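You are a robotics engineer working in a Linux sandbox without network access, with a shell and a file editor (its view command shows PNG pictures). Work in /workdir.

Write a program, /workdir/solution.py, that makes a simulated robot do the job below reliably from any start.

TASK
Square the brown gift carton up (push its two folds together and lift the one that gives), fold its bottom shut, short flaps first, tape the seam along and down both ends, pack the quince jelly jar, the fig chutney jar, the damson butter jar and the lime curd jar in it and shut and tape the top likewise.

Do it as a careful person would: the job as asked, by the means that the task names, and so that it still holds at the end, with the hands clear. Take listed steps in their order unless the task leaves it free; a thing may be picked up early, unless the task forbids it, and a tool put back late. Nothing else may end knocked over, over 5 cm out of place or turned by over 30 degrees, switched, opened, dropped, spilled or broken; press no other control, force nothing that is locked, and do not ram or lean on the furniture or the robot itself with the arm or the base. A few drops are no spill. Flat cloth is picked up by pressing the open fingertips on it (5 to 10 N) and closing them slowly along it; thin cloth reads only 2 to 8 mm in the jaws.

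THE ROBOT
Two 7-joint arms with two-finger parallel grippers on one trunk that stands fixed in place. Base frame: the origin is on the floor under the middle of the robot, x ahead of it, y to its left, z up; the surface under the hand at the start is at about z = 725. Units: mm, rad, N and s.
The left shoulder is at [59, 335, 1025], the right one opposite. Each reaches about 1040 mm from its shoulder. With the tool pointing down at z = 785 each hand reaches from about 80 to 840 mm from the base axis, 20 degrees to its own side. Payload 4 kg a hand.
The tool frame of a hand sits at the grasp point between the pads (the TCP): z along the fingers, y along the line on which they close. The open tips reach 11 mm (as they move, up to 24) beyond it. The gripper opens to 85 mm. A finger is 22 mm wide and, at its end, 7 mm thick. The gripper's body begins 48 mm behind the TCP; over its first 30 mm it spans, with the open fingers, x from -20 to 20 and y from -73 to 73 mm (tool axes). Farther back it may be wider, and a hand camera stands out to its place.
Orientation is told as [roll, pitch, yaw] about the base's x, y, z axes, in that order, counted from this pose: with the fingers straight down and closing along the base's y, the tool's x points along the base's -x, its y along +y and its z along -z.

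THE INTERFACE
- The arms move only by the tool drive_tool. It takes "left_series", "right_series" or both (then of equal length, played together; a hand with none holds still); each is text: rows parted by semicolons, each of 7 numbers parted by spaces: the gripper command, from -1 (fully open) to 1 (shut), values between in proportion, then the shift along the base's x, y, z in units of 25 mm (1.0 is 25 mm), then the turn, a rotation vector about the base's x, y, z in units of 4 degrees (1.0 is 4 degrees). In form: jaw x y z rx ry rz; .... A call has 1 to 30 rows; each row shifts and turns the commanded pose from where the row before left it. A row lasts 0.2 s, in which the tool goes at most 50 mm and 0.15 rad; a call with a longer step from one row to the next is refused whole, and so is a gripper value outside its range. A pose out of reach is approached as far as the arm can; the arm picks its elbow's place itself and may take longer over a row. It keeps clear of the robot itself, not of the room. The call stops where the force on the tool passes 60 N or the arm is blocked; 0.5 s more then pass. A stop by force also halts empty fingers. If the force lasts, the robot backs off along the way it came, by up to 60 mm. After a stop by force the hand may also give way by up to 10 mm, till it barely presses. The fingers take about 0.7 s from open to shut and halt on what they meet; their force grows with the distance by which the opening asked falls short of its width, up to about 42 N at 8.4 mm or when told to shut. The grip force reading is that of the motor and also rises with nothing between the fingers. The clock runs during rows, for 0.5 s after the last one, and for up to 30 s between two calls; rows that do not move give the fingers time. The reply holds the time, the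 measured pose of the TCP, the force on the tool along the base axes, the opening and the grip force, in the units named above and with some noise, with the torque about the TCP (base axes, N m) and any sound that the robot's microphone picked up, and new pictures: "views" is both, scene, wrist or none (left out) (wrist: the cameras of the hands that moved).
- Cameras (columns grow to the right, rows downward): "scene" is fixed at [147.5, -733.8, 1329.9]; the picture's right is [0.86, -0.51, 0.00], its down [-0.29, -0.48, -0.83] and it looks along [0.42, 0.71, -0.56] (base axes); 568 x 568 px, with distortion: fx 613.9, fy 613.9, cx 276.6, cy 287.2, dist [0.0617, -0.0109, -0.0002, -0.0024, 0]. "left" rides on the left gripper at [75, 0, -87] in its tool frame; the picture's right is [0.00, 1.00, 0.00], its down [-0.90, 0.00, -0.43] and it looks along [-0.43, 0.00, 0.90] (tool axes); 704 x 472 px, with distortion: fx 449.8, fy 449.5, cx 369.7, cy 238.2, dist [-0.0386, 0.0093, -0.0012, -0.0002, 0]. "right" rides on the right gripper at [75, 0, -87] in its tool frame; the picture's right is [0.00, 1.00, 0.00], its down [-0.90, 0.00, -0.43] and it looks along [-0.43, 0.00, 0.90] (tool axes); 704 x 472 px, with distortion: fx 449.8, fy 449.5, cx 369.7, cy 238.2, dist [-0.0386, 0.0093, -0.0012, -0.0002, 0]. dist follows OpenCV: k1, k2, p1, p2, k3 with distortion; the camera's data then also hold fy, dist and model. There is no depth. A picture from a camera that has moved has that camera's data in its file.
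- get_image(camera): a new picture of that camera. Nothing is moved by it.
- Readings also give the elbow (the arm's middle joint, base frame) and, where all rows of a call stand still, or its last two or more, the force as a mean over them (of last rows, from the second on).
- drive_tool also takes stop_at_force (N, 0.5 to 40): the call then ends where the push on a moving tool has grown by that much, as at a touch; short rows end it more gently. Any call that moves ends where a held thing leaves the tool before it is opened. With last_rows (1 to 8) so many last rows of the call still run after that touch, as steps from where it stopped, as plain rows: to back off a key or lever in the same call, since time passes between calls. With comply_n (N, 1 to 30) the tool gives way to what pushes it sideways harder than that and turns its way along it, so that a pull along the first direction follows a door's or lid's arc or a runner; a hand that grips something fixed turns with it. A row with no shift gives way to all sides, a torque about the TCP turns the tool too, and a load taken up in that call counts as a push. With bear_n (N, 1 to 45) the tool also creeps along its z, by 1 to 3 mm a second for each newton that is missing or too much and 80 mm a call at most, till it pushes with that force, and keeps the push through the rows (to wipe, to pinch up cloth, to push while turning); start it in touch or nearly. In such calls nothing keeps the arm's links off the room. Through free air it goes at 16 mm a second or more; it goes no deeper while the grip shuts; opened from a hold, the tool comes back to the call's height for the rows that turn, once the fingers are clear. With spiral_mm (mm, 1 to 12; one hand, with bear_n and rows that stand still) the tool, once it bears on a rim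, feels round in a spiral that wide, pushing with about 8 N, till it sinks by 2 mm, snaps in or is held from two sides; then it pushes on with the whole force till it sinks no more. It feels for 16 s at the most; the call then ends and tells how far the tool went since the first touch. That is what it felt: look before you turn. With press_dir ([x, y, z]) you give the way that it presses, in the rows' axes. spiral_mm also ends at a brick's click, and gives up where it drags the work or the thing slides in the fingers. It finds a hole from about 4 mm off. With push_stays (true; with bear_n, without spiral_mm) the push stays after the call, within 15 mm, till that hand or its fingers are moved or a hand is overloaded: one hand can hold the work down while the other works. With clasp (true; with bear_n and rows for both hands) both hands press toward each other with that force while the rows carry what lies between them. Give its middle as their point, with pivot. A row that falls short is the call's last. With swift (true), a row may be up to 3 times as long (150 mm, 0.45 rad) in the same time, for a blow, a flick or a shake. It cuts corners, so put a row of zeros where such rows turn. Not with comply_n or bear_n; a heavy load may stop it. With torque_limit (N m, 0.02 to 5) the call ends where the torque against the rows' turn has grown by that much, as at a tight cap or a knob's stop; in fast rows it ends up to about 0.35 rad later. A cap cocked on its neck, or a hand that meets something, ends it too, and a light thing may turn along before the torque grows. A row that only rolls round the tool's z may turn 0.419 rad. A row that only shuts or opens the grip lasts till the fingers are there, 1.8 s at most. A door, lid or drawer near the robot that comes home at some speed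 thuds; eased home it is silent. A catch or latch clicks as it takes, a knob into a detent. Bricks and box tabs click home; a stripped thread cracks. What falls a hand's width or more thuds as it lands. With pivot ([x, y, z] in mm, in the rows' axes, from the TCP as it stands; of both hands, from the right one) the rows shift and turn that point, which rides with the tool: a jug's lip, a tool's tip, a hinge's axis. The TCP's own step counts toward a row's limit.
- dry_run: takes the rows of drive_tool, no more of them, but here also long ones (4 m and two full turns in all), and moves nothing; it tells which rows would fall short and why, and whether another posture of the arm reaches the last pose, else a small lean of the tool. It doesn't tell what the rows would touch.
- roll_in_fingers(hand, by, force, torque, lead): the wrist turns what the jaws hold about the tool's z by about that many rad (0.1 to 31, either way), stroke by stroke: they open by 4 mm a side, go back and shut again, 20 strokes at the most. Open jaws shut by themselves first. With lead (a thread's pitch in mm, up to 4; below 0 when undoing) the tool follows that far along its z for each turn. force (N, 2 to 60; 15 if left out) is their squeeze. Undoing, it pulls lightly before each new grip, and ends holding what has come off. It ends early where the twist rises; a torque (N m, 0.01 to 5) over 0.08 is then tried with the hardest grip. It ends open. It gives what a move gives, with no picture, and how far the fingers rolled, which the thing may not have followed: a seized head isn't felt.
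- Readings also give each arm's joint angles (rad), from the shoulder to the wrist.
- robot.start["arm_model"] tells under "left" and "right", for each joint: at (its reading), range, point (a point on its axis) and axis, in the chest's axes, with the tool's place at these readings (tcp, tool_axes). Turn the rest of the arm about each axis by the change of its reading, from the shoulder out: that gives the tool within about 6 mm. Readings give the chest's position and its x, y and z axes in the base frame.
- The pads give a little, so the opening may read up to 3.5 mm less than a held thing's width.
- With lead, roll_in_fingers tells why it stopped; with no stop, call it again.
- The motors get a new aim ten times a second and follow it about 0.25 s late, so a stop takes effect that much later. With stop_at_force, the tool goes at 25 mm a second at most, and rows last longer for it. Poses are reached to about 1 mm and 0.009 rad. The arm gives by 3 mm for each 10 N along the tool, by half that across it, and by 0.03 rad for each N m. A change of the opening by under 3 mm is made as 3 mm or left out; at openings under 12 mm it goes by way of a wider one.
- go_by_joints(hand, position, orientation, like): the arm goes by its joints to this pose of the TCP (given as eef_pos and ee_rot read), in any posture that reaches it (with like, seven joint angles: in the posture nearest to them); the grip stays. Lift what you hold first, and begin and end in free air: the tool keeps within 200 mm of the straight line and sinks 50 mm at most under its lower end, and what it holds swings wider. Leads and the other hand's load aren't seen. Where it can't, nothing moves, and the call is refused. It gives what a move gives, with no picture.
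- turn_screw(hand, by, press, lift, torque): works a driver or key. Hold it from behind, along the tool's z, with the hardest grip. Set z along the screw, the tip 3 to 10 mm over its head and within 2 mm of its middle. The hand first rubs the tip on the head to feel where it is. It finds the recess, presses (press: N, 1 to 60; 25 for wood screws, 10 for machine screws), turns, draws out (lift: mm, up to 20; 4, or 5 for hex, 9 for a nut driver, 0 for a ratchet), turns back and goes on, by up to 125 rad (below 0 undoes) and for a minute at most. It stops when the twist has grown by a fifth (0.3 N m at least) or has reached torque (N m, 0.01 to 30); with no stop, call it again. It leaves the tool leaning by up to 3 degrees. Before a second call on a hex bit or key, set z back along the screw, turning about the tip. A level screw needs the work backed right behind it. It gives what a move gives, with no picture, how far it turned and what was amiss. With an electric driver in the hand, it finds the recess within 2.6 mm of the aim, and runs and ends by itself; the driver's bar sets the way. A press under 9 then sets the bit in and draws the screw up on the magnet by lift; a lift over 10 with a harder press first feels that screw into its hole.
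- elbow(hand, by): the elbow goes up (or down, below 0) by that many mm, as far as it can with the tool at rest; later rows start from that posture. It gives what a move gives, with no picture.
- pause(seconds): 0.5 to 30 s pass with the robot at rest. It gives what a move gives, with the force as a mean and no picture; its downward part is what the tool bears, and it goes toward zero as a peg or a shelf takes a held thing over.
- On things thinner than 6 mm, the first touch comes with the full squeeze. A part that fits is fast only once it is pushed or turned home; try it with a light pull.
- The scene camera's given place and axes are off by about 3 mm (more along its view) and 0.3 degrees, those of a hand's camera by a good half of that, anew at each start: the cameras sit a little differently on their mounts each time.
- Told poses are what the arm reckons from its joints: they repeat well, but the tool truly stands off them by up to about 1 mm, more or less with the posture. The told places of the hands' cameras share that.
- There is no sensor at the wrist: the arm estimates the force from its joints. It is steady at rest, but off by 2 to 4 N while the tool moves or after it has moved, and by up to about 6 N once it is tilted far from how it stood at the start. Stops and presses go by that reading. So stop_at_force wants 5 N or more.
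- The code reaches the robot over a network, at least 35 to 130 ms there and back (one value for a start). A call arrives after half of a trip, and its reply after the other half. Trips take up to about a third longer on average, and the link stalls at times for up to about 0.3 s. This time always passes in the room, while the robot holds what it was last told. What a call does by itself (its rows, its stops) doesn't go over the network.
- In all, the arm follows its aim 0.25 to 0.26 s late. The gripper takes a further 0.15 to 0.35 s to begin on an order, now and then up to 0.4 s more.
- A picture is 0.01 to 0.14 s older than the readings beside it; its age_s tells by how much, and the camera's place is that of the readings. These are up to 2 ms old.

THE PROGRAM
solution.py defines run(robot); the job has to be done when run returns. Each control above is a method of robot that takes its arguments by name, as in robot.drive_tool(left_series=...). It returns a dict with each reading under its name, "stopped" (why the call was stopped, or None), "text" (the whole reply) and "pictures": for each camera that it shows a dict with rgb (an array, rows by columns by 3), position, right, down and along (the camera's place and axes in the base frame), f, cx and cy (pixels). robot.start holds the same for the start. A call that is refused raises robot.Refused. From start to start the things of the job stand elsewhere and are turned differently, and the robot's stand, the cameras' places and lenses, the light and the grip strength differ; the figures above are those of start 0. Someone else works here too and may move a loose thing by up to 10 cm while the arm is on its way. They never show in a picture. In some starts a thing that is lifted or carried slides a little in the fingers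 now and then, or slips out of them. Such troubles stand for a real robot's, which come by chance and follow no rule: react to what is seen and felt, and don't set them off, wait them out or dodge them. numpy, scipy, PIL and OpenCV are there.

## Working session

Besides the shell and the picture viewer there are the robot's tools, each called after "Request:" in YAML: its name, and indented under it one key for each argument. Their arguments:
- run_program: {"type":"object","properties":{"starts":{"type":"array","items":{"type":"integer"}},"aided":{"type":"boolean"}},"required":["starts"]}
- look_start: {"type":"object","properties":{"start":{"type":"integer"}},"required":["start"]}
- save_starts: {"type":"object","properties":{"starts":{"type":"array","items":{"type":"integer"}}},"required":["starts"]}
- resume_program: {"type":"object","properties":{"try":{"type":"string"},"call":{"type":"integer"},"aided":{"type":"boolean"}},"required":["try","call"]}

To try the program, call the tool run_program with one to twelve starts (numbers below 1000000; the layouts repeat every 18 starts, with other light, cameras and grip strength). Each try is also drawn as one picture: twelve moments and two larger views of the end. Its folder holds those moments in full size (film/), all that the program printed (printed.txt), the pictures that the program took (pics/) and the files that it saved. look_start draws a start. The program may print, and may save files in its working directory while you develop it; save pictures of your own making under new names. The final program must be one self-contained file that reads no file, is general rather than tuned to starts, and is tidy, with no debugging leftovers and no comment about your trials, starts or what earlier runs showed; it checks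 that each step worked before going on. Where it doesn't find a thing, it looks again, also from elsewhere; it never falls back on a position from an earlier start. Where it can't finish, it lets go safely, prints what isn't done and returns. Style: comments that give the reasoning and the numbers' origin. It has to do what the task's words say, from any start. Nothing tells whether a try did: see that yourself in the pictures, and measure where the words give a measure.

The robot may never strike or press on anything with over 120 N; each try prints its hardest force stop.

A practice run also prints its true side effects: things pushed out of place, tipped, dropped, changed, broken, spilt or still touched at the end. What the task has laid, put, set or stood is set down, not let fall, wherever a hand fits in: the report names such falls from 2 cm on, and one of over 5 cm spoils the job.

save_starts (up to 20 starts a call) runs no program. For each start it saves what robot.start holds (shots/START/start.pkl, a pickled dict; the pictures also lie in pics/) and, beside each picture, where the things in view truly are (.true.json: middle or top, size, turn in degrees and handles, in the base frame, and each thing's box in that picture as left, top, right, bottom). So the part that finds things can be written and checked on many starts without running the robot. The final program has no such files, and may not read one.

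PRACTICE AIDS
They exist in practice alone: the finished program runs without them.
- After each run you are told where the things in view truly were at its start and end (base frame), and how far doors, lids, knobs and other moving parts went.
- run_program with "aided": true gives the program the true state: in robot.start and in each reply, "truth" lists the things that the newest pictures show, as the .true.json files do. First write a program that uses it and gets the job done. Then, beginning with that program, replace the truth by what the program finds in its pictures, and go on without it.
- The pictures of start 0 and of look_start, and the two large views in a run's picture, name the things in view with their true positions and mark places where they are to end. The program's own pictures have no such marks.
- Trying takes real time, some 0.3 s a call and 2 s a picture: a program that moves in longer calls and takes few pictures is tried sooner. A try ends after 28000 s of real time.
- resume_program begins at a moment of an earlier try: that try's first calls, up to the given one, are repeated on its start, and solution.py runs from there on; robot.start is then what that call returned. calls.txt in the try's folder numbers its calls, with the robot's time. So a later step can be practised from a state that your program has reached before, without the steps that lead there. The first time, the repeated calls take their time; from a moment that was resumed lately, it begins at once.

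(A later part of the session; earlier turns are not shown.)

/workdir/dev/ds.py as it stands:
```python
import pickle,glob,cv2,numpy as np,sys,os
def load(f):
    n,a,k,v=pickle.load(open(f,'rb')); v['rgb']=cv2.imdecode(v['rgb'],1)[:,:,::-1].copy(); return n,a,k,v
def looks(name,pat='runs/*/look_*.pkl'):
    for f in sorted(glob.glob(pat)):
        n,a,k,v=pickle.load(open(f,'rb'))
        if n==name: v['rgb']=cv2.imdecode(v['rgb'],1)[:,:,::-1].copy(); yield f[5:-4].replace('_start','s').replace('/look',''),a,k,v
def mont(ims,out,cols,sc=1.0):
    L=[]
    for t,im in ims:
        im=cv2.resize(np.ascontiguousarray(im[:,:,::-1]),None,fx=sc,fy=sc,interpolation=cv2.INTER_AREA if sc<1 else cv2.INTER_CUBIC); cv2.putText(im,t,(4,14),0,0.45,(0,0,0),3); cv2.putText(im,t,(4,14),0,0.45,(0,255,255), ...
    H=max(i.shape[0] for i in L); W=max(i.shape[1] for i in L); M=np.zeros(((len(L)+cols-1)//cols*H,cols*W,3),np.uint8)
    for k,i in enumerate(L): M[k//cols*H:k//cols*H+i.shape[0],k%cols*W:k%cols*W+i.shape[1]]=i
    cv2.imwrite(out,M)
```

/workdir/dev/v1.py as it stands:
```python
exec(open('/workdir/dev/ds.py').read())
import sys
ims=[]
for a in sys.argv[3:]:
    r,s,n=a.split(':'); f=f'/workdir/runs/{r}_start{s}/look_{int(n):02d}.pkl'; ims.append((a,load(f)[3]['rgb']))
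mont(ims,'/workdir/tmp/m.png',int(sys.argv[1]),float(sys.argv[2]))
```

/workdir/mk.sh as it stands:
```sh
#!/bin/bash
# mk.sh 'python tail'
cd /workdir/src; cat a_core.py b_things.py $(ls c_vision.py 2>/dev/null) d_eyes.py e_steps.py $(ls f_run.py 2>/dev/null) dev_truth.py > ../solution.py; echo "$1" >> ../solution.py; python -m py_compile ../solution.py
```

Request:
run_program:
  starts: [2,31,123,126,127,128]
  aided: true

```text
start 2: the program ran to its end; ended at 1276 s after 462 calls; force stops 0; side effects: pc gun was dropped, not set down; picture: runs/073_start2/film.png
truly, at the start (base frame, mm): brown gift carton middle [513.0, -157.0, 727.0], turned 177.0 degrees; quince jelly jar middle [432.0, 168.0, 760.0], turned 179.0 degrees; brown gift carton inside top [515.0, -115.0, 798.0], turned 177.0 degrees; fig chutney jar middle [347.0, 153.0, 760.0], turned -172.0 degrees; damson butter jar middle [448.0, 80.0, 760.0], turned -163.0 degrees; lime curd jar middle [364.0, 64.0, 760.0], turned -154.0 degrees; brown gift carton left top flap middle [535.0, -238.0, 733.0], turned to 0.0 degrees (shut 90.0, open 0.0); brown gift carton left wall middle [538.0, -158.0, 733.0], turned to 2.0 degrees (shut 90.0, open 0.0); brown gift carton front top flap middle [509.0, -241.0, 727.0], turned to 0.0 degrees (shut 90.0, open 0.0); yellow jar tray middle [398.0, 116.0, 731.0], turned -169.0 degrees; brown gift carton back top flap middle [369.0, -234.0, 736.0], turned to 0.0 degrees (shut 90.0, open 0.0); brown gift carton back wall middle [373.0, -150.0, 736.0], turned to 178.0 degrees (shut 90.0, open 0.0); brown gift carton left bottom flap middle [542.0, -78.0, 733.0], turned to 0.0 degrees (shut 90.0, open 0.0); brown gift carton front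 bottom flap middle [517.0, -73.0, 727.0], turned to 0.0 degrees (shut 90.0, open 0.0); brown gift carton back bottom flap middle [377.0, -66.0, 736.0], turned to 0.0 degrees (shut 90.0, open 0.0); parcel leaflet middle [830.0, -250.0, 858.0], turned -90.0 degrees
truly, at the end (base frame, mm): brown gift carton middle [473.0, -272.0, 844.0], turned 0.0 degrees; quince jelly jar middle [432.0, 168.0, 760.0], turned 179.0 degrees; fig chutney jar middle [347.0, 153.0, 760.0], turned -172.0 degrees; damson butter jar middle [448.0, 80.0, 760.0], turned -163.0 degrees; lime curd jar middle [364.0, 64.0, 760.0], turned -154.0 degrees; red tape gun middle [740.0, -409.0, 774.0], turned -179.0 degrees; brown gift carton right bottom flap middle [538.0, -199.0, 889.0], turned to 88.6 degrees (shut 90.0, open 0.0); brown gift carton right wall middle [573.0, -200.0, 844.0], turned to 87.3 degrees (shut 90.0, open 0.0); brown gift carton front bottom flap middle [473.0, -244.0, 914.0], turned to 52.0 degrees (shut 90.0, open 0.0); brown gift carton right top flap middle [573.0, -200.0, 764.0], turned to 0.6 degrees (shut 90.0, open 0.0); brown gift carton back bottom flap middle [480.0, -156.0, 914.0], turned to 51.8 degrees (shut 90.0, open 0.0); yellow jar tray middle [398.0, 116.0, 731.0], turned -169.0 degrees; parcel leaflet middle [969.0, -224.0, 858.0], turned -82.0 degrees; brown gift carton front top flap middle [473.0, -271.0, 760.0], turned to 0.9 degrees (shut 90.0, open 0.0); brown gift carton left bottom flap middle [415.0, -202.0, 889.0], turned to 88.6 degrees (shut 90.0, open 0.0); brown gift carton left wall middle [380.0, -200.0, 844.0], turned to 87.3 degrees (shut 90.0, open 0.0)
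truly, parts that move: brown gift carton left top flap turns from 90 (shut) to 0 (open) degrees: 0 at the start, 0 to 0.2 on the way, 0.2 at the end; brown gift carton left wall turns from 90 (shut) to 0 (open) degrees: 2 at the start, 2 to 135 on the way, 87.3 at the end; brown gift carton front top flap turns from 90 (shut) to 0 (open) degrees: 0 at the start, 0 to 1.9 on the way, 0.9 at the end; brown gift carton back top flap turns from 90 (shut) to 0 (open) degrees: 0 at the start, -1.8 to 1.5 on the way, -0.3 at the end; brown gift carton back wall turns from 90 (shut) to 0 (open) degrees: 178 at the start, 45 to 178 on the way, 92.7 at the end; brown gift carton left bottom flap turns from 90 (shut) to 0 (open) degrees: 0 at the start, 0 to 100.6 on the way, 88.6 at the end; brown gift carton front bottom flap turns from 90 (shut) to 0 (open) degrees: 0 at the start, -1.5 to 90.6 on the way, 52 at the end; brown gift carton back bottom flap turns from 90 (shut) to 0 (open) degrees: 0 at the start, -3.9 to 90.3 on the way, 51.8 at the end

start 31: the program ran to its end; ended at 1017 s after 382 calls; force stops 0; side effects: none; picture: runs/073_start31/film.png
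truly, at the start (base frame, mm): brown gift carton middle [535.0, -37.0, 727.0], turned -84.0 degrees; quince jelly jar middle [429.0, 274.0, 760.0], turned -110.0 degrees; brown gift carton inside top [493.0, -41.0, 798.0], turned -84.0 degrees; fig chutney jar middle [417.0, 189.0, 760.0], turned -101.0 degrees; damson butter jar middle [518.0, 261.0, 760.0], turned -92.0 degrees; lime curd jar middle [506.0, 176.0, 760.0], turned -83.0 degrees; brown gift carton left bottom flap middle [453.0, -20.0, 733.0], turned to 0.0 degrees (shut 90.0, open 0.0); brown gift carton front bottom flap middle [452.0, -45.0, 727.0], turned to 0.0 degrees (shut 90.0, open 0.0); brown gift carton left wall middle [533.0, -12.0, 733.0], turned to 2.0 degrees (shut 90.0, open 0.0); yellow jar tray middle [468.0, 225.0, 731.0], turned -98.0 degrees; brown gift carton back bottom flap middle [466.0, -185.0, 736.0], turned to 0.0 degrees (shut 90.0, open 0.0); teal shorts middle [660.0, 513.0, 761.0], its own corners (two of the hem, then the upper outer ends) [[621.0, 465.0, 730.0], [731.0, 485.0, 730.0], [748.0, 462.0, 754.0], [618.0, 422.0, 734.0]], the middle of its top edge [746.0, 505.0, 774.0], 20% lying open; brown gift carton back wall middle [549.0, -176.0, 736.0], turned to 178.0 degrees (shut 90.0, open 0.0); brown gift carton left top flap middle [612.0, -4.0, 733.0], turned to 0.0 degrees (shut 90.0, open 0.0); brown gift carton front top flap middle [618.0, -29.0, 727.0], turned to 0.0 degrees (shut 90.0, open 0.0); shallow washing tub middle [670.0, 515.0, 743.0], turned 0.0 degrees
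truly, at the end (base frame, mm): brown gift carton middle [425.0, -228.0, 844.0], turned -14.0 degrees; quince jelly jar middle [429.0, 274.0, 760.0], turned -110.0 degrees; fig chutney jar middle [417.0, 189.0, 760.0], turned -101.0 degrees; damson butter jar middle [518.0, 261.0, 760.0], turned -92.0 degrees; lime curd jar middle [506.0, 176.0, 760.0], turned -83.0 degrees; parcel leaflet middle [976.0, -145.0, 858.0], turned -91.0 degrees; red tape gun middle [836.0, -187.0, 752.0], turned -96.0 degrees; brown gift carton back bottom flap middle [455.0, -116.0, 914.0], turned to 51.8 degrees (shut 90.0, open 0.0); brown gift carton back wall middle [462.0, -89.0, 844.0], turned to 91.1 degrees (shut 90.0, open 0.0); brown gift carton right bottom flap middle [503.0, -173.0, 890.0], turned to 87.6 degrees (shut 90.0, open 0.0); brown gift carton left bottom flap middle [384.0, -145.0, 890.0], turned to 87.6 degrees (shut 90.0, open 0.0); yellow jar tray middle [468.0, 225.0, 731.0], turned -98.0 degrees; brown gift carton left wall middle [349.0, -136.0, 844.0], turned to 88.9 degrees (shut 90.0, open 0.0); brown gift carton front bottom flap middle [432.0, -201.0, 914.0], turned to 52.0 degrees (shut 90.0, open 0.0); brown gift carton back top flap middle [462.0, -90.0, 760.0], turned to 0.7 degrees (shut 90.0, open 0.0); brown gift carton left top flap middle [350.0, -136.0, 764.0], turned to 0.2 degrees (shut 90.0, open 0.0)
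truly, parts that move: brown gift carton left bottom flap turns from 90 (shut) to 0 (open) degrees: 0 at the start, 0 to 100.7 on the way, 87.6 at the end; brown gift carton front bottom flap turns from 90 (shut) to 0 (open) degrees: 0 at the start, -1.5 to 90.6 on the way, 52 at the end; brown gift carton left wall turns from 90 (shut) to 0 (open) degrees: 2 at the start, 2 to 135 on the way, 88.9 at the end; brown gift carton back bottom flap turns from 90 (shut) to 0 (open) degrees: 0 at the start, -3 to 90.3 on the way, 51.8 at the end; brown gift carton back wall turns from 90 (shut) to 0 (open) degrees: 178 at the start, 45 to 178 on the way, 91.1 at the end; brown gift carton left top flap turns from 90 (shut) to 0 (open) degrees: 0 at the start, 0 to 0.2 on the way, 0.2 at the end; brown gift carton front top flap turns from 90 (shut) to 0 (open) degrees: 0 at the start, 0 to 2 on the way, 0.7 at the end; brown gift carton right wall turns from 90 (shut) to 0 (open) degrees: 2 at the start, 2 to 135 on the way, 88.9 at the end

start 123: the program crashed; ended at 502 s after 201 calls; force stops 0; side effects: none; picture: runs/073_start123/film.png
truly, at the start (base frame, mm): brown gift carton middle [444.0, -229.0, 727.0], turned -91.0 degrees; quince jelly jar middle [600.0, -14.0, 760.0], turned 96.0 degrees; brown gift carton inside top [402.0, -228.0, 798.0], turned -91.0 degrees; fig chutney jar middle [574.0, 68.0, 760.0], turned 105.0 degrees; damson butter jar middle [514.0, -41.0, 760.0], turned 114.0 degrees; lime curd jar middle [488.0, 40.0, 760.0], turned 123.0 degrees; yellow jar tray middle [544.0, 13.0, 731.0], turned 108.0 degrees; brown gift carton back wall middle [441.0, -369.0, 736.0], turned to 178.0 degrees (shut 90.0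, open 0.0); brown gift carton back bottom flap middle [357.0, -367.0, 736.0], turned to 0.0 degrees (shut 90.0, open 0.0); teal shorts middle [610.0, 363.0, 761.0], its own corners (two of the hem, then the upper outer ends) [[571.0, 315.0, 730.0], [681.0, 335.0, 730.0], [698.0, 312.0, 754.0], [568.0, 272.0, 734.0]], the middle of its top edge [696.0, 355.0, 774.0], 20% lying open; brown gift carton back top flap middle [524.0, -371.0, 736.0], turned to 0.0 degrees (shut 90.0, open 0.0); brown gift carton left wall middle [444.0, -204.0, 733.0], turned to 2.0 degrees (shut 90.0, open 0.0); brown gift carton front bottom flap middle [360.0, -227.0, 727.0], turned to 0.0 degrees (shut 90.0, open 0.0); brown gift carton left bottom flap middle [365.0, -202.0, 733.0], turned to 0.0 degrees (shut 90.0, open 0.0); shallow washing tub middle [620.0, 365.0, 743.0], turned 0.0 degrees; brown gift carton front top flap middle [528.0, -231.0, 727.0], turned to 0.0 degrees (shut 90.0, open 0.0)
truly, at the end (base frame, mm): brown gift carton middle [270.0, -250.0, 844.0], turned -60.0 degrees; quince jelly jar middle [599.0, -11.0, 760.0], turned 94.0 degrees; brown gift carton inside top [332.0, -214.0, 886.0], turned -60.0 degrees; fig chutney jar middle [574.0, 68.0, 760.0], turned 105.0 degrees; damson butter jar middle [514.0, -41.0, 760.0], turned 114.0 degrees; lime curd jar middle [488.0, 40.0, 760.0], turned 123.0 degrees; yellow jar tray middle [544.0, 13.0, 731.0], turned 108.0 degrees; brown gift carton back bottom flap middle [371.0, -194.0, 914.0], turned to 51.8 degrees (shut 90.0, open 0.0); brown gift carton left bottom flap middle [302.0, -162.0, 890.0], turned to 87.4 degrees (shut 90.0, open 0.0); brown gift carton right bottom flap middle [363.0, -268.0,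 890.0], turned to 87.4 degrees (shut 90.0, open 0.0); brown gift carton left wall middle [284.0, -131.0, 844.0], turned to 89.2 degrees (shut 90.0, open 0.0); brown gift carton back wall middle [395.0, -180.0, 844.0], turned to 90.8 degrees (shut 90.0, open 0.0); teal shorts middle [610.0, 363.0, 761.0], its own corners (two of the hem, then the upper outer ends) [[571.0, 315.0, 730.0], [681.0, 335.0, 730.0], [698.0, 312.0, 754.0], [568.0, 272.0, 734.0]], the middle of its top edge [696.0, 355.0, 774.0], 20% lying open; brown gift carton right wall middle [381.0, -299.0, 844.0], turned to 89.2 degrees (shut 90.0, open 0.0); brown gift carton front bottom flap middle [294.0, -236.0, 914.0], turned to 51.7 degrees (shut 90.0, open 0.0); shallow washing tub middle [620.0, 365.0, 743.0], turned 0.0 degrees
truly, parts that move: brown gift carton back wall turns from 90 (shut) to 0 (open) degrees: 178 at the start, 45 to 178 on the way, 90.8 at the end; brown gift carton back bottom flap turns from 90 (shut) to 0 (open) degrees: 0 at the start, -2.8 to 90.3 on the way, 51.8 at the end; brown gift carton back top flap turns from 90 (shut) to 0 (open) degrees: 0 at the start, -0.4 to 1.5 on the way, 1.3 at the end; brown gift carton left wall turns from 90 (shut) to 0 (open) degrees: 2 at the start, 2 to 135 on the way, 89.2 at the end; brown gift carton front bottom flap turns from 90 (shut) to 0 (open) degrees: 0 at the start, -1.5 to 90.6 on the way, 51.7 at the end; brown gift carton left bottom flap turns from 90 (shut) to 0 (open) degrees: 0 at the start, 0 to 98.7 on the way, 87.4 at the end; brown gift carton front top flap turns from 90 (shut) to 0 (open) degrees: 0 at the start, 0 to 1.6 on the way, 1.3 at the end; brown gift carton left top flap turns from 90 (shut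) to 0 (open) degrees: 0 at the start, 0 to 0 on the way, -0 at the end
Traceback (most recent call last):
  File "solution.py", line 1738, in run
    job.box_at_station('bottom')
    ~~~~~~~~~~~~~~~~~~^^^^^^^^^^
  File "solution.py", line 1181, in box_at_station
    box = self.look_at_box(end, left=left)
  File "solution.py", line 1174, in look_at_box
    self.carton = self.eyes.box(self.carton.origin, end, self.stages, detours)
                  ~~~~~~~~~~~~~^^^^^^^^^^^^^^^^^^^^^^^^^^^^^^^^^^^^^^^^^^^^^^^
  File "solution.py", line 780, in box
    return self.above(f"the carton's {end}", lambda view: find_box(view, end, stages),
           ~~~~~~~~~~^^^^^^^^^^^^^^^^^^^^^^^^^^^^^^^^^^^^^^^^^^^^^^^^^^^^^^^^^^^^^^^^^
  File "solution.py", line 759, in above
    raise Trouble(f"{what} is not to be seen")
<run_path>.Trouble: the carton's bottom is not to be seen

start 126: the program ran to its end; ended at 837 s after 315 calls; force stops 3, the hardest at 74 N; side effects: none; picture: runs/073_start126/film.png
truly, at the start (base frame, mm): brown gift carton middle [524.0, -174.0, 727.0], turned -74.0 degrees; quince jelly jar middle [526.0, 157.0, 760.0], turned -144.0 degrees; brown gift carton inside top [483.0, -185.0, 798.0], turned -74.0 degrees; fig chutney jar middle [469.0, 93.0, 760.0], turned -135.0 degrees; damson butter jar middle [593.0, 97.0, 760.0], turned -126.0 degrees; lime curd jar middle [536.0, 33.0, 760.0], turned -117.0 degrees; brown gift carton back wall middle [561.0, -309.0, 736.0], turned to 178.0 degrees (shut 90.0, open 0.0); brown gift carton back bottom flap middle [480.0, -331.0, 736.0], turned to 0.0 degrees (shut 90.0, open 0.0); brown gift carton back top flap middle [642.0, -286.0, 736.0], turned to 0.0 degrees (shut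 90.0, open 0.0); brown gift carton left wall middle [517.0, -150.0, 733.0], turned to 2.0 degrees (shut 90.0, open 0.0); brown gift carton front bottom flap middle [443.0, -196.0, 727.0], turned to 0.0 degrees (shut 90.0, open 0.0); brown gift carton front top flap middle [604.0, -151.0, 727.0], turned to 0.0 degrees (shut 90.0, open 0.0); brown gift carton left bottom flap middle [440.0, -171.0, 733.0], turned to 0.0 degrees (shut 90.0, open 0.0); yellow jar tray middle [531.0, 95.0, 731.0], turned -132.0 degrees; brown gift carton left top flap middle [594.0, -128.0, 733.0], turned to 0.0 degrees (shut 90.0, open 0.0); red tape gun middle [484.0, -523.0, 754.0], turned -4.0 degrees
truly, at the end (base frame, mm): brown gift carton middle [465.0, -250.0, 844.0], turned 4.0 degrees; quince jelly jar middle [526.0, 157.0, 760.0], turned -144.0 degrees; brown gift carton inside top [460.0, -178.0, 886.0], turned 4.0 degrees; fig chutney jar middle [469.0, 93.0, 760.0], turned -135.0 degrees; damson butter jar middle [593.0, 97.0, 760.0], turned -126.0 degrees; lime curd jar middle [536.0, 33.0, 760.0], turned -117.0 degrees; brown gift carton right bottom flap middle [524.0, -172.0, 889.0], turned to 88.6 degrees (shut 90.0, open 0.0); brown gift carton front bottom flap middle [463.0, -222.0, 915.0], turned to 50.1 degrees (shut 90.0, open 0.0); brown gift carton right wall middle [560.0, -171.0, 844.0], turned to 87.5 degrees (shut 90.0, open 0.0); brown gift carton back bottom flap middle [463.0, -134.0, 914.0], turned to 51.6 degrees (shut 90.0, open 0.0); brown gift carton left bottom flap middle [402.0, -183.0, 889.0], turned to 88.5 degrees (shut 90.0, open 0.0); brown gift carton back wall middle [461.0, -106.0, 844.0], turned to 92.5 degrees (shut 90.0, open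 0.0); brown gift carton right top flap middle [560.0, -171.0, 764.0], turned to 0.0 degrees (shut 90.0, open 0.0); red tape gun middle [600.0, -267.0, 754.0], turned -111.0 degrees; brown gift carton left wall middle [366.0, -184.0, 844.0], turned to 87.5 degrees (shut 90.0, open 0.0); brown gift carton front top flap middle [465.0, -250.0, 760.0], turned to -0.8 degrees (shut 90.0, open 0.0)
truly, parts that move: brown gift carton back wall turns from 90 (shut) to 0 (open) degrees: 178 at the start, 45 to 178 on the way, 92.5 at the end; brown gift carton back bottom flap turns from 90 (shut) to 0 (open) degrees: 0 at the start, -4.2 to 90.3 on the way, 51.6 at the end; brown gift carton back top flap turns from 90 (shut) to 0 (open) degrees: 0 at the start, -0.7 to 1.7 on the way, 1.3 at the end; brown gift carton left wall turns from 90 (shut) to 0 (open) degrees: 2 at the start, 2 to 135 on the way, 87.5 at the end; brown gift carton front bottom flap turns from 90 (shut) to 0 (open) degrees: 0 at the start, -1.5 to 90.6 on the way, 50.1 at the end; brown gift carton front top flap turns from 90 (shut) to 0 (open) degrees: 0 at the start, -1.3 to 2 on the way, -0.8 at the end; brown gift carton left bottom flap turns from 90 (shut) to 0 (open) degrees: 0 at the start, 0 to 98.8 on the way, 88.5 at the end; brown gift carton left top flap turns from 90 (shut) to 0 (open) degrees: 0 at the start, 0 to 0 on the way, 0 at the end

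start 127: the program ran to its end; ended at 919 s after 337 calls; force stops 0; side effects: none; picture: runs/073_start127/film.png
truly, at the start (base frame, mm): brown gift carton middle [585.0, -184.0, 727.0], turned -84.0 degrees; quince jelly jar middle [600.0, 128.0, 760.0], turned 160.0 degrees; brown gift carton inside top [543.0, -189.0, 798.0], turned -84.0 degrees; fig chutney jar middle [515.0, 140.0, 760.0], turned 169.0 degrees; damson butter jar middle [588.0, 39.0, 760.0], turned 178.0 degrees; lime curd jar middle [502.0, 51.0, 760.0], turned -173.0 degrees; brown gift carton left bottom flap middle [502.0, -168.0, 733.0], turned to 0.0 degrees (shut 90.0, open 0.0); brown gift carton front bottom flap middle [501.0, -193.0, 727.0], turned to 0.0 degrees (shut 90.0, open 0.0); brown gift carton back bottom flap middle [516.0, -332.0, 736.0], turned to 0.0 degrees (shut 90.0, open 0.0); brown gift carton left wall middle [582.0, -159.0, 733.0], turned to 2.0 degrees (shut 90.0, open 0.0); brown gift carton back wall middle [600.0, -323.0, 736.0], turned to 178.0 degrees (shut 90.0, open 0.0); brown gift carton right bottom flap middle [523.0, -357.0, 729.0], turned to -0.0 degrees (shut 90.0, open 0.0); brown gift carton right wall middle [602.0, -348.0, 729.0], turned to 2.0 degrees (shut 90.0, open 0.0); brown gift carton left top flap middle [661.0, -151.0, 733.0], turned to 0.0 degrees (shut 90.0, open 0.0); brown gift carton front top flap middle [668.0, -175.0, 727.0], turned to 0.0 degrees (shut 90.0, open 0.0); brown gift carton back top flap middle [683.0, -314.0, 736.0], turned to 0.0 degrees (shut 90.0, open 0.0)
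truly, at the end (base frame, mm): brown gift carton middle [460.0, -269.0, 844.0], turned -1.0 degrees; quince jelly jar middle [600.0, 128.0, 760.0], turned 160.0 degrees; fig chutney jar middle [515.0, 140.0, 760.0], turned 169.0 degrees; damson butter jar middle [588.0, 39.0, 760.0], turned 178.0 degrees; lime curd jar middle [502.0, 51.0, 760.0], turned -173.0 degrees; red tape gun middle [696.0, -519.0, 774.0], turned 152.0 degrees; brown gift carton back bottom flap middle [469.0, -153.0, 914.0], turned to 52.5 degrees (shut 90.0, open 0.0); brown gift carton front bottom flap middle [461.0, -240.0, 914.0], turned to 52.6 degrees (shut 90.0, open 0.0); brown gift carton right bottom flap middle [526.0, -197.0, 889.0], turned to 88.6 degrees (shut 90.0, open 0.0); brown gift carton back wall middle [469.0, -125.0, 844.0], turned to 92.5 degrees (shut 90.0, open 0.0); yellow jar tray middle [551.0, 89.0, 731.0], turned 172.0 degrees; brown gift carton left bottom flap middle [403.0, -197.0, 889.0], turned to 88.6 degrees (shut 90.0, open 0.0); brown gift carton front top flap middle [460.0, -268.0, 760.0], turned to 0.9 degrees (shut 90.0, open 0.0); brown gift carton right top flap middle [561.0, -199.0, 764.0], turned to -0.0 degrees (shut 90.0, open 0.0); brown gift carton left wall middle [368.0, -195.0, 844.0], turned to 87.5 degrees (shut 90.0, open 0.0)
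truly, parts that move: brown gift carton left bottom flap turns from 90 (shut) to 0 (open) degrees: 0 at the start, 0 to 98.8 on the way, 88.6 at the end; brown gift carton front bottom flap turns from 90 (shut) to 0 (open) degrees: 0 at the start, -1.4 to 90.6 on the way, 52.6 at the end; brown gift carton back bottom flap turns from 90 (shut) to 0 (open) degrees: 0 at the start, -3 to 90.3 on the way, 52.5 at the end; brown gift carton left wall turns from 90 (shut) to 0 (open) degrees: 2 at the start, 2 to 135 on the way, 87.5 at the end; brown gift carton back wall turns from 90 (shut) to 0 (open) degrees: 178 at the start, 45 to 178 on the way, 92.5 at the end; brown gift carton right bottom flap turns from 90 (shut) to 0 (open) degrees: -0 at the start, -5.1 to 100.5 on the way, 88.6 at the end; brown gift carton right wall turns from 90 (shut) to 0 (open) degrees: 2 at the start, 2 to 135 on the way, 87.5 at the end; brown gift carton left top flap turns from 90 (shut) to 0 (open) degrees: 0 at the start, 0 to 0 on the way, 0 at the end

start 128: the program crashed; ended at 678 s after 264 calls; force stops 0; side effects: none; picture: runs/073_start128/film.png
truly, at the start (base frame, mm): brown gift carton middle [513.0, -157.0, 727.0], turned 177.0 degrees; quince jelly jar middle [432.0, 168.0, 760.0], turned 179.0 degrees; brown gift carton inside top [515.0, -115.0, 798.0], turned 177.0 degrees; fig chutney jar middle [347.0, 153.0, 760.0], turned -172.0 degrees; damson butter jar middle [448.0, 80.0, 760.0], turned -163.0 degrees; lime curd jar middle [364.0, 64.0, 760.0], turned -154.0 degrees; brown gift carton left wall middle [538.0, -158.0, 733.0], turned to 2.0 degrees (shut 90.0, open 0.0); brown gift carton left top flap middle [535.0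, -238.0, 733.0], turned to 0.0 degrees (shut 90.0, open 0.0); brown gift carton left bottom flap middle [542.0, -78.0, 733.0], turned to 0.0 degrees (shut 90.0, open 0.0); brown gift carton front top flap middle [509.0, -241.0, 727.0], turned to 0.0 degrees (shut 90.0, open 0.0); brown gift carton front bottom flap middle [517.0, -73.0, 727.0], turned to 0.0 degrees (shut 90.0, open 0.0); brown gift carton back wall middle [373.0, -150.0, 736.0], turned to 178.0 degrees (shut 90.0, open 0.0); brown gift carton back top flap middle [369.0, -234.0, 736.0], turned to 0.0 degrees (shut 90.0, open 0.0); brown gift carton back bottom flap middle [377.0, -66.0, 736.0], turned to 0.0 degrees (shut 90.0, open 0.0); yellow jar tray middle [398.0, 116.0, 731.0], turned -169.0 degrees; parcel leaflet middle [830.0, -250.0, 858.0], turned -90.0 degrees
truly, at the end (base frame, mm): brown gift carton middle [299.0, -225.0, 844.0], turned -45.0 degrees; quince jelly jar middle [432.0, 168.0, 760.0], turned 179.0 degrees; brown gift carton inside top [349.0, -174.0, 886.0], turned -45.0 degrees; fig chutney jar middle [347.0, 153.0, 760.0], turned -172.0 degrees; damson butter jar middle [448.0, 80.0, 760.0], turned -163.0 degrees; lime curd jar middle [364.0, 64.0, 760.0], turned -154.0 degrees; brown gift carton back bottom flap middle [384.0, -147.0, 914.0], turned to 52.0 degrees (shut 90.0, open 0.0); brown gift carton front bottom flap middle [319.0, -205.0, 914.0], turned to 52.1 degrees (shut 90.0, open 0.0); brown gift carton back wall middle [404.0, -127.0, 844.0], turned to 92.4 degrees (shut 90.0, open 0.0); brown gift carton right bottom flap middle [396.0, -218.0, 889.0], turned to 88.6 degrees (shut 90.0, open 0.0); brown gift carton left bottom flap middle [307.0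, -134.0, 889.0], turned to 88.6 degrees (shut 90.0, open 0.0); brown gift carton left wall middle [283.0, -108.0, 844.0], turned to 87.6 degrees (shut 90.0, open 0.0); brown gift carton right wall middle [420.0, -244.0, 844.0], turned to 87.6 degrees (shut 90.0, open 0.0); brown gift carton back top flap middle [404.0, -127.0, 760.0], turned to -0.7 degrees (shut 90.0, open 0.0); brown gift carton front top flap middle [300.0, -224.0, 760.0], turned to 1.3 degrees (shut 90.0, open 0.0); brown gift carton right top flap middle [420.0, -244.0, 764.0], turned to -0.1 degrees (shut 90.0, open 0.0)
truly, parts that move: brown gift carton left wall turns from 90 (shut) to 0 (open) degrees: 2 at the start, 2 to 135 on the way, 87.6 at the end; brown gift carton left top flap turns from 90 (shut) to 0 (open) degrees: 0 at the start, 0 to 0 on the way, 0 at the end; brown gift carton left bottom flap turns from 90 (shut) to 0 (open) degrees: 0 at the start, 0 to 98.6 on the way, 88.6 at the end; brown gift carton front top flap turns from 90 (shut) to 0 (open) degrees: 0 at the start, 0 to 1.6 on the way, 1.3 at the end; brown gift carton front bottom flap turns from 90 (shut) to 0 (open) degrees: 0 at the start, -1.5 to 90.6 on the way, 52.1 at the end; brown gift carton back wall turns from 90 (shut) to 0 (open) degrees: 178 at the start, 45 to 178 on the way, 92.4 at the end; brown gift carton back top flap turns from 90 (shut) to 0 (open) degrees: 0 at the start, -1.5 to 1.5 on the way, -0.7 at the end; brown gift carton back bottom flap turns from 90 (shut) to 0 (open) degrees: 0 at the start, -3 to 90.3 on the way, 52 at the end
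Traceback (most recent call last):
  File "solution.py", line 1738, in run
    job.box_at_station('bottom')
    ~~~~~~~~~~~~~~~~~~^^^^^^^^^^
  File "solution.py", line 1185, in box_at_station
    start = self.clasp_box()
  File "solution.py", line 1474, in clasp_box
    arms.both(clasp, [(Frame(held.at(0, 0, 200), box.yaw), 0, 45, -80), (held, 0, 45, -60), (held, 0, 45, -8)],
    ~~~~~~~~~^^^^^^^^^^^^^^^^^^^^^^^^^^^^^^^^^^^^^^^^^^^^^^^^^^^^^^^^^^^^^^^^^^^^^^^^^^^^^^^^^^^^^^^^^^^^^^^^^^
  File "solution.py", line 235, in both
    return self.move(**{hand: [waypoint(SIDE[hand], *stage) for stage in stages]
           ~~~~~~~~~^^^^^^^^^^^^^^^^^^^^^^^^^^^^^^^^^^^^^^^^^^^^^^^^^^^^^^^^^^^^
  File "solution.py", line 227, in move
    raise OutOfReach(f"the {hand} hand did not get to its aim")
<run_path>.OutOfReach: the left hand did not get to its aim
```

```bash
cd /workdir; grep DROP runs/073*/log.txt | cut -c6-250
```

```text
073_start123/log.txt:DROP 0 row 42/38/50 hand [658.0, -226.0, 1137.0] looks 16 23 ([703.0, -326.0, 808.0], -149.0, 90) ['what was carried left the hand'] OK
073_start126/log.txt:DROP 0 row 39/38/50 hand [668.0, -302.0, 1136.0] looks 14 18 ([628.0, -221.0, 754.0], -126.0, 0) [] OK
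073_start126/log.txt:DROP 1 row 38/38/50 hand [630.0, -288.0, 1122.0] looks 22 26 ([644.0, -182.0, 754.0], -130.0, 0) [] OK
073_start126/log.txt:DROP 2 row 29/38/50 hand [494.0, -464.0, 1017.0] looks 31 36 ([599.0, -467.0, 774.0], 178.0, 90) [] OK
073_start126/log.txt:DROP 3 row 36/38/50 hand [587.0, -359.0, 1093.0] looks 40 44 ([600.0, -267.0, 754.0], -111.0, 0) ['a move was stopped: stopped in row 15 (right hand)', 'a move was stopped: stopped in row 15 (right hand)', 'a move was stoppe
073_start127/log.txt:DROP 0 row 52/44/56 hand [578.0, -362.0, 1093.0] looks 15 20 ([810.0, -391.0, 754.0], 128.0, 0) [] OK
073_start127/log.txt:DROP 1 row 35/44/56 hand [511.0, -445.0, 1016.0] looks 24 31 ([704.0, -534.0, 753.0], 174.0, 174) [] OK
073_start127/log.txt:DROP 2 row 52/44/56 hand [501.0, -423.0, 1046.0] looks 35 40 ([663.0, -417.0, 752.0], -18.0, 175) [] OK
073_start127/log.txt:DROP 3 row 37/44/56 hand [506.0, -433.0, 1034.0] looks 44 50 ([696.0, -519.0, 774.0], 152.0, 90) ['the right hand did not get to its aim', 'the right hand did not get to its aim', 'the right hand did not get to its aim'] FAI
073_start128/log.txt:DROP 0 row 36/38/50 hand [579.0, -362.0, 1094.0] looks 16 20 ([614.0, -249.0, 754.0], -164.0, 0) [] OK
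073_start128/log.txt:DROP 1 row 42/38/50 hand [673.0, -200.0, 1136.0] looks 26 32 ([713.0, -227.0, 774.0], -76.0, 90) [] OK
073_start2/log.txt:DROP 0 row 39/38/50 hand [670.0, -301.0, 1137.0] looks 16 20 ([616.0, -261.0, 754.0], -174.0, 0) [] OK
073_start2/log.txt:DROP 1 row 45/38/50 hand [686.0, -201.0, 1028.0] looks 26 33 ([730.0, -208.0, 800.0], -159.0, 90) ['what was carried left the hand'] OK
073_start2/log.txt:DROP 2 row 35/38/50 hand [558.0, -380.0, 1079.0] looks 39 46 ([697.0, -471.0, 752.0], -151.0, 176) [] OK
073_start2/log.txt:DROP 3 row 47/38/50 hand [687.0, -200.0, 1028.0] looks 50 58 ([758.0, -305.0, 753.0], -103.0, 174) [] OK
073_start2/log.txt:DROP 4 row 36/38/50 hand [587.0, -359.0, 1093.0] looks 64 70 ([740.0, -409.0, 774.0], -179.0, 90) ['the right hand did not get to its aim', 'the right hand did not get to its aim', 'the right hand did not get to its aim'] FAIL
073_start31/log.txt:DROP 0 row 28/38/51 hand [480.0, -418.0, 1008.0] looks 17 23 ([508.0, -510.0, 752.0], 150.0, 176) [] OK
073_start31/log.txt:DROP 1 row 47/39/52 hand [691.0, -165.0, 1028.0] looks 27 31 ([696.0, -29.0, 754.0], -124.0, 0) [] OK
073_start31/log.txt:DROP 2 row 46/38/51 hand [706.0, -162.0, 1028.0] looks 37 42 ([706.0, -50.0, 754.0], -138.0, 0) [] OK
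073_start31/log.txt:DROP 3 row 45/38/51 hand [702.0, -162.0, 1064.0] looks 48 53 ([824.0, -187.0, 752.0], -96.0, 174) ['the right hand missed the gun', 'the right hand missed the gun', 'the right hand missed the gun'] FAIL
```

```bash
cd /workdir && for s in 2 127 123; do echo == $s; grep -n "thud\|DROP\|left the tool" runs/073_start$s/log.txt | sed 's/L[*]\?([-0-9,]*) F[-0-9,]* w[0-9.]*//' | cut -c1-150 | grep -v "fold:\|stand_up"; done; ls runs/073_start2; grep -l "dropped" runs/*/*.txt runs/*/*.json 2>/dev/null | head
```

```text
== 2
197:[163] 391   R*(670,-301,1137) F-2,3,4 w26.8 Ty0.06 heard: thud
233:DROP 0 row 39/38/50 hand [670.0, -301.0, 1137.0] looks 16 20 ([616.0, -261.0, 754.0], -174.0, 0) [] OK
271:[219] 554   R*(687,-200,1028) F-2,0,4 w27.6 Ty0.03 heard: thud
290:[232] 598 lay_gun_down:1334  R*(698,-229,878) F-2,2,-0 w0.0 Ty-0.34 stopped in row 7 (right hand): the held thing left the tool; the commanded pos
327:DROP 1 row 45/38/50 hand [686.0, -201.0, 1028.0] looks 26 33 ([730.0, -208.0, 800.0], -159.0, 90) ['what was carried left the hand'] OK
427:DROP 2 row 35/38/50 hand [558.0, -380.0, 1079.0] looks 39 46 ([697.0, -471.0, 752.0], -151.0, 176) [] OK
449:[355] 962   R*(687,-200,1028) F-3,2,3 w26.8 Ty-0.03 heard: thud
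513:DROP 3 row 47/38/50 hand [687.0, -200.0, 1028.0] looks 50 58 ([758.0, -305.0, 753.0], -103.0, 174) [] OK
551:[435] 1197   R*(587,-360,1093) F-4,2,5 w26.8 Ty0.02 heard: thud
593:DROP 4 row 36/38/50 hand [587.0, -359.0, 1093.0] looks 64 70 ([740.0, -409.0, 774.0], -179.0, 90) ['the right hand did not get to its aim', 'the r
== 127
181:[148] 355   R*(578,-362,1093) F6,-1,1 w0.0 Ty-0.27 stopped in row 18 (right hand): the held thing left the tool; the commanded pose is now the mea
218:DROP 0 row 52/44/56 hand [578.0, -362.0, 1093.0] looks 15 20 ([810.0, -391.0, 754.0], 128.0, 0) [] OK
302:DROP 1 row 35/44/56 hand [511.0, -445.0, 1016.0] looks 24 31 ([704.0, -534.0, 753.0], 174.0, 174) [] OK
324:[255] 678   R*(501,-423,1046) F7,-2,0 w0.0 Ty-0.28 heard: thud stopped in row 14 (right hand): the held thing left the tool; the commanded pose is
373:DROP 2 row 52/44/56 hand [501.0, -423.0, 1046.0] looks 35 40 ([663.0, -417.0, 752.0], -18.0, 175) [] OK
438:DROP 3 row 37/44/56 hand [506.0, -433.0, 1034.0] looks 44 50 ([696.0, -519.0, 774.0], 152.0, 90) ['the right hand did not get to its aim', 'the ri
== 123
182:[148] 354   R*(658,-226,1137) F1,-1,1 w27.6 Ty0.39 heard: thud
201:[161] 398 lay_gun_down:1334  R*(676,-356,879) F-1,-2,-0 w46.5 Ty0.05 stopped in row 8 (right hand): the held thing left the tool; the commanded po
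235:DROP 0 row 42/38/50 hand [658.0, -226.0, 1137.0] looks 16 23 ([703.0, -326.0, 808.0], -149.0, 90) ['what was carried left the hand'] OK
calls.txt
film
film.png
joints.txt
log.txt
look_01.pkl
look_02.pkl
look_03.pkl
look_04.pkl
look_05.pkl
look_06.pkl
look_07.pkl
look_08.pkl
look_09.pkl
look_10.pkl
look_11.pkl
look_12.pkl
look_13.pkl
look_14.pkl
look_15.pkl
look_16.pkl
look_17.pkl
look_18.pkl
look_19.pkl
look_20.pkl
look_21.pkl
look_22.pkl
look_23.pkl
look_24.pkl
look_25.pkl
look_26.pkl
look_27.pkl
look_28.pkl
look_29.pkl
look_30.pkl
look_31.pkl
look_32.pkl
look_33.pkl
look_34.pkl
look_35.pkl
look_36.pkl
look_37.pkl
look_38.pkl
look_39.pkl
look_40.pkl
look_41.pkl
look_42.pkl
look_43.pkl
look_44.pkl
look_45.pkl
look_46.pkl
look_47.pkl
look_48.pkl
look_49.pkl
look_50.pkl
look_51.pkl
look_52.pkl
look_53.pkl
look_54.pkl
look_55.pkl
look_56.pkl
look_57.pkl
look_58.pkl
look_59.pkl
look_60.pkl
look_61.pkl
look_62.pkl
look_63.pkl
look_64.pkl
look_65.pkl
look_66.pkl
look_67.pkl
look_68.pkl
look_69.pkl
look_70.pkl
pics
printed.txt
solution.py
```

```bash
cd /workdir && S='s/L[*]\?([-0-9,]*) F[-0-9,]* w[0-9.]*//'; sed -n 284,292p runs/073_start2/log.txt | sed "$S" | cut -c1-130; grep -A7 "^#4[12] " runs/073_start126/log.txt | sed "$S" | cut -c1-170 | head -14;  grep -A4 "^#5[01] " runs/073_start31/log.txt | sed "$S" | cut -c1-170; sed -n 510,513p runs/073_start2/log.txt | cut -c1-60; python3 dev/v1.py 3 0.6 073:126:42 073:31:50 073:31:51 073:2:28 073:2:29 073:2:53; ./mk.sh "def run(robot): pass"
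```

```text
#28 find_gun [698.2, -221.1, 777.0] -160.2  0.16 0.24 0.29 0.35 0.42 0.38 0.28 0.28 0.23 0.26 0.24 0.03 0.71 ERR [-31.8, -13.1, -2
[228] 585 look_at_gun:1271  R*(673,-221,1046) F-1,-1,-1 w85.2 Ty-0.33
#29 find_gun [699.8, -220.3, 777.0] -158.5  0.13 0.32 0.09 0.17 0.32 0.22 0.37 0.16 0.36 0.24 0.38 0.0 0.78 ERR [-30.2, -12.3, -23
[229] 591 grip_gun:1282  R*(698,-221,858) F-1,0,0 w85.2 Ty-0.34
[230] 594 grip_gun:1283  R*(698,-221,798) F0,0,-1 w85.2 Ty-0.1
[231] 596 grip_gun:1283  R*(698,-220,799) F-0,1,-0 w60.0 Ty-0.22
[232] 598 lay_gun_down:1334  R*(698,-229,878) F-2,2,-0 w0.0 Ty-0.34 stopped in row 7 (right hand): the held thing left the tool; t
== ('let_go', None) 232
[233] 600 let_go:948  R(698,-228,878) F-2,2,-1 w0.0 Ty-0.42
#41 find_gun [600.6, -267.4, 754.0] -110.5  0.81 ERR [0.6, -0.4, 0.0] 0.5
[294] 790 look_at_gun:1271  R*(576,-268,1046) F2,-2,-1 w85.1 Ty0.12
#42 find_gun [600.7, -267.6, 754.0] -110.6  0.92 ERR [0.7, -0.6, 0.0] 0.4
[295] 795 grip_gun:1282  R*(617,-192,864) F2,0,2 w49.3 Ty0.25 stops so far: 1, the hardest at 70 N stopped in row 15 (right hand): the force on the tool passed its limit 
== ('let_go', None) 295
[296] 797 let_go:948  R(618,-192,865) F1,-0,-0 w52.9 Ty0.09 stops so far: 1, the hardest at 70 N
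[297] 798 let_go:948  R*(618,-192,865) F1,-0,-0 w68.0 Ty0.11 stops so far: 1, the hardest at 70 N
[298] 799 let_go:950  R*(618,-193,915) F3,0,-1 w68.0 Ty0.43 stops so far: 1, the hardest at 70 N
[299] 801 let_go:951  R*(618,-194,1041) F1,-0,-1 w68.0 Ty0.08 stops so far: 1, the hardest at 70 N
== ('tidy_gun', None) 299
#50 find_gun [820.8, -189.0, 754.0] -95.9  0.34 0.36 0.37 0.35 0.86 
[355] 944 look_at_gun:1271  R*(777,-200,1073) F-0,0,1 w84.7 Ty0.05 right hand out of reach, approached as far as the arm can: row 5 (row 5: joint 4 at its end (1 is at th
#51 find_gun [819.5, -190.6, 754.0] -96.7  0.48 0.49 0.47 0.47 0.82 ERR [-4.5, -3.6, 2.0] -0.7
[356] 951 grip_gun:1282  R*(844,-122,821) F-0,0,-0 w48.6 Ty0.08
[357] 954 grip_gun:1283  R*(844,-122,762) F-0,0,3 w48.6 Ty0.19
[358] 956 grip_gun:1283  R*(844,-123,764) F1,2,3 w27.7 Ty0.32
== ('let_go', None) 358
[406] 1118 look_at_gun:1270 L(451,150,1080) F-0,1,-2 w79.6 R
[407] 1120 look_at_gun:1271 L(451,150,1080) F0,0,-2 w79.6 R*
#58 find_gun [483.6, -549.1, 754.0] 0.9  0.95 ERR [2.6, -0.1
DROP 3 row 47/38/50 hand [687.0, -200.0, 1028.0] looks 50 58
```

View /workdir/tmp/m.png

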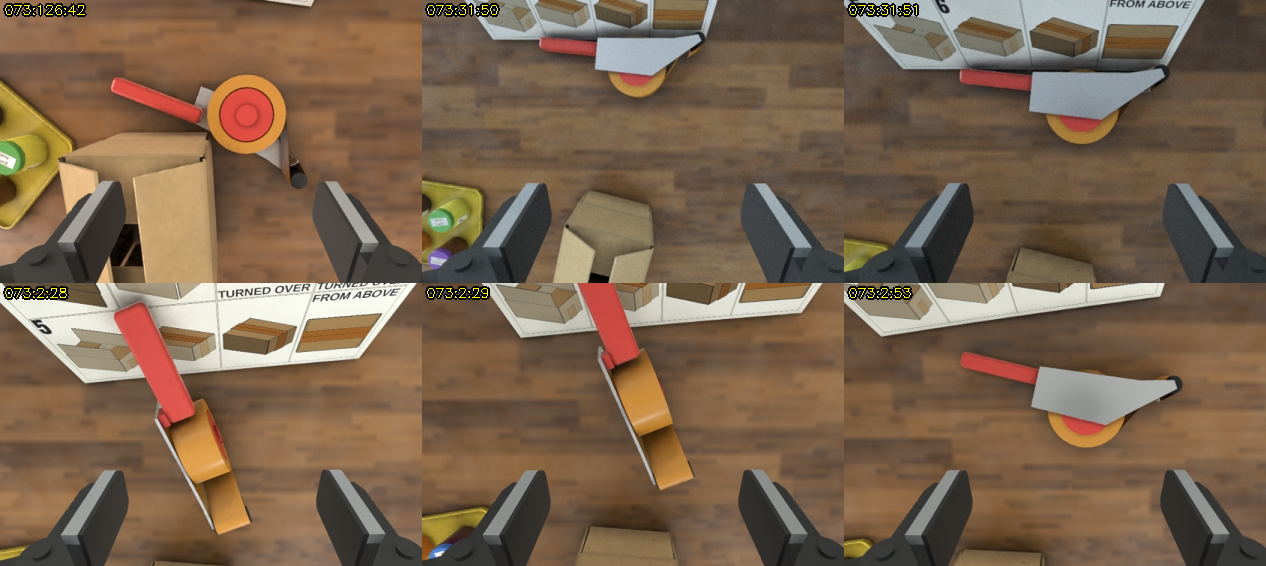

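```bash
cd /workdir && cat > dev/tc.py <<'EOF'
import pickle,glob,sys,numpy as np
for d in sys.argv[1:]:
    last={}
    for f in sorted(glob.glob(f'runs/{d}/look_*.pkl'),key=lambda f:int(f.split('_')[-1][:-4])):
        n,a,k,v=pickle.load(open(f,'rb'))
        for name in ('brown gift carton','parcel leaflet','yellow jar tray'):
            t=v['truth'].get(name)
            if t:
                c=np.array(t['centre'])
                if name in last and np.linalg.norm(c-last[name][0])>12 and int(f.split('_')[-1][:-4])>12: print(d,last[name][1],'->',f.split('_')[-1][:-4],name,last[name][0],c,t['yaw'])
                last[name]=c,f.split('_')[-1][:-4]
EOF
python3 dev/tc.py 073_start{123,128,2,31,126}
```

```text
073_start123 15 -> 16 brown gift carton [ 458. -287.  844.] [ 270. -250.  844.] -60.0
073_start123 08 -> 18 parcel leaflet [ 792. -257.  858.] [ 813. -255.  858.] -86.0
073_start128 14 -> 17 brown gift carton [ 460. -269.  844.] [ 471. -218.  844.] 11.0
073_start128 22 -> 23 brown gift carton [ 471. -218.  844.] [ 476. -272.  844.] 0.0
073_start128 24 -> 26 brown gift carton [ 476. -272.  844.] [ 299. -225.  844.] -45.0
073_start2 14 -> 17 brown gift carton [ 468. -268.  844.] [ 481. -210.  844.] 11.0
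073_start2 22 -> 23 brown gift carton [ 481. -210.  844.] [ 475. -272.  844.] 0.0
073_start2 24 -> 26 brown gift carton [ 475. -272.  844.] [ 362. -267.  844.] -3.0
073_start2 35 -> 36 brown gift carton [ 362. -267.  844.] [ 473. -271.  844.] 0.0
073_start2 48 -> 50 brown gift carton [ 473. -271.  844.] [ 384. -268.  844.] 0.0
073_start2 30 -> 53 parcel leaflet [ 896. -241.  858.] [ 969. -224.  858.] -82.0
073_start2 60 -> 61 brown gift carton [ 384. -268.  844.] [ 473. -272.  844.] 0.0
073_start31 26 -> 27 brown gift carton [ 479. -230.  844.] [ 409. -228.  844.] -10.0
073_start31 33 -> 34 brown gift carton [ 409. -228.  844.] [ 495. -233.  844.] 0.0
073_start31 36 -> 37 brown gift carton [ 495. -233.  844.] [ 413. -230.  844.] -8.0
073_start31 29 -> 39 parcel leaflet [ 871. -126.  858.] [ 903. -137.  858.] -97.0
073_start31 44 -> 45 brown gift carton [ 413. -230.  844.] [ 496. -233.  844.] 0.0
073_start31 47 -> 48 brown gift carton [ 496. -233.  844.] [ 425. -228.  844.] -14.0
073_start31 40 -> 51 parcel leaflet [ 903. -137.  858.] [ 963. -144.  858.] -90.0
073_start126 13 -> 14 brown gift carton [ 466. -268.  844.] [ 461. -248.  844.] 4.0
073_start126 21 -> 22 brown gift carton [ 461. -248.  844.] [ 460. -230.  844.] 11.0
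073_start126 27 -> 28 brown gift carton [ 460. -230.  844.] [ 475. -272.  844.] 0.0
073_start126 39 -> 40 brown gift carton [ 475. -272.  844.] [ 467. -258.  844.] 3.0
```

Request:
resume_program:
  try: "073_start2"
  call: 407

```text
start 2: the program ran to its end; ended at 1120 s after 0 calls; force stops 0; side effects: pc gun was dropped, not set down; picture: runs/074_start2/film.png
truly, at the start (base frame, mm): brown gift carton middle [513.0, -157.0, 727.0], turned 177.0 degrees; quince jelly jar middle [432.0, 168.0, 760.0], turned 179.0 degrees; brown gift carton inside top [515.0, -115.0, 798.0], turned 177.0 degrees; fig chutney jar middle [347.0, 153.0, 760.0], turned -172.0 degrees; damson butter jar middle [448.0, 80.0, 760.0], turned -163.0 degrees; lime curd jar middle [364.0, 64.0, 760.0], turned -154.0 degrees; brown gift carton left top flap middle [535.0, -238.0, 733.0], turned to 0.0 degrees (shut 90.0, open 0.0); brown gift carton left wall middle [538.0, -158.0, 733.0], turned to 2.0 degrees (shut 90.0, open 0.0); brown gift carton front top flap middle [509.0, -241.0, 727.0], turned to 0.0 degrees (shut 90.0, open 0.0); yellow jar tray middle [398.0, 116.0, 731.0], turned -169.0 degrees; brown gift carton back top flap middle [369.0, -234.0, 736.0], turned to 0.0 degrees (shut 90.0, open 0.0); brown gift carton back wall middle [373.0, -150.0, 736.0], turned to 178.0 degrees (shut 90.0, open 0.0); brown gift carton left bottom flap middle [542.0, -78.0, 733.0], turned to 0.0 degrees (shut 90.0, open 0.0); brown gift carton front bottom flap middle [517.0, -73.0, 727.0], turned to 0.0 degrees (shut 90.0, open 0.0); brown gift carton back bottom flap middle [377.0, -66.0, 736.0], turned to 0.0 degrees (shut 90.0, open 0.0); parcel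 leaflet middle [830.0, -250.0, 858.0], turned -90.0 degrees
truly, at the end (base frame, mm): brown gift carton middle [384.0, -268.0, 844.0], turned 0.0 degrees; quince jelly jar middle [432.0, 168.0, 760.0], turned 179.0 degrees; fig chutney jar middle [347.0, 153.0, 760.0], turned -172.0 degrees; damson butter jar middle [448.0, 80.0, 760.0], turned -163.0 degrees; lime curd jar middle [364.0, 64.0, 760.0], turned -154.0 degrees; red tape gun middle [481.0, -549.0, 754.0], turned 1.0 degrees; brown gift carton front bottom flap middle [384.0, -240.0, 914.0], turned to 52.0 degrees (shut 90.0, open 0.0); brown gift carton back bottom flap middle [390.0, -153.0, 914.0], turned to 51.8 degrees (shut 90.0, open 0.0); yellow jar tray middle [398.0, 116.0, 731.0], turned -169.0 degrees; brown gift carton back wall middle [390.0, -125.0, 844.0], turned to 92.6 degrees (shut 90.0, open 0.0); brown gift carton left bottom flap middle [326.0, -198.0, 889.0], turned to 88.6 degrees (shut 90.0, open 0.0); brown gift carton right wall middle [484.0, -197.0, 844.0], turned to 87.4 degrees (shut 90.0, open 0.0); brown gift carton front top flap middle [384.0, -268.0, 760.0], turned to 1.2 degrees (shut 90.0, open 0.0); teal shorts middle [660.0, 363.0, 761.0], its own corners (two of the hem, then the upper outer ends) [[621.0, 315.0, 730.0], [731.0, 335.0, 730.0], [748.0, 312.0, 754.0], [618.0, 272.0, 734.0]], the middle of its top edge [746.0, 355.0, 774.0], 20% lying open; brown gift carton left wall middle [290.0, -196.0, 844.0], turned to 87.4 degrees (shut 90.0, open 0.0)
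truly, parts that move: brown gift carton left top flap turns from 90 (shut) to 0 (open) degrees: 0 at the start, 0 to 0.2 on the way, 0.2 at the end; brown gift carton left wall turns from 90 (shut) to 0 (open) degrees: 2 at the start, 2 to 135 on the way, 87.4 at the end; brown gift carton front top flap turns from 90 (shut) to 0 (open) degrees: 0 at the start, 0 to 1.9 on the way, 1.2 at the end; brown gift carton back top flap turns from 90 (shut) to 0 (open) degrees: 0 at the start, -1.8 to 1.5 on the way, -0.7 at the end; brown gift carton back wall turns from 90 (shut) to 0 (open) degrees: 178 at the start, 45 to 178 on the way, 92.6 at the end; brown gift carton left bottom flap turns from 90 (shut) to 0 (open) degrees: 0 at the start, 0 to 100.6 on the way, 88.6 at the end; brown gift carton front bottom flap turns from 90 (shut) to 0 (open) degrees: 0 at the start, -1.5 to 90.6 on the way, 52 at the end; brown gift carton back bottom flap turns from 90 (shut) to 0 (open) degrees: 0 at the start, -3.9 to 90.3 on the way, 51.8 at the end
```

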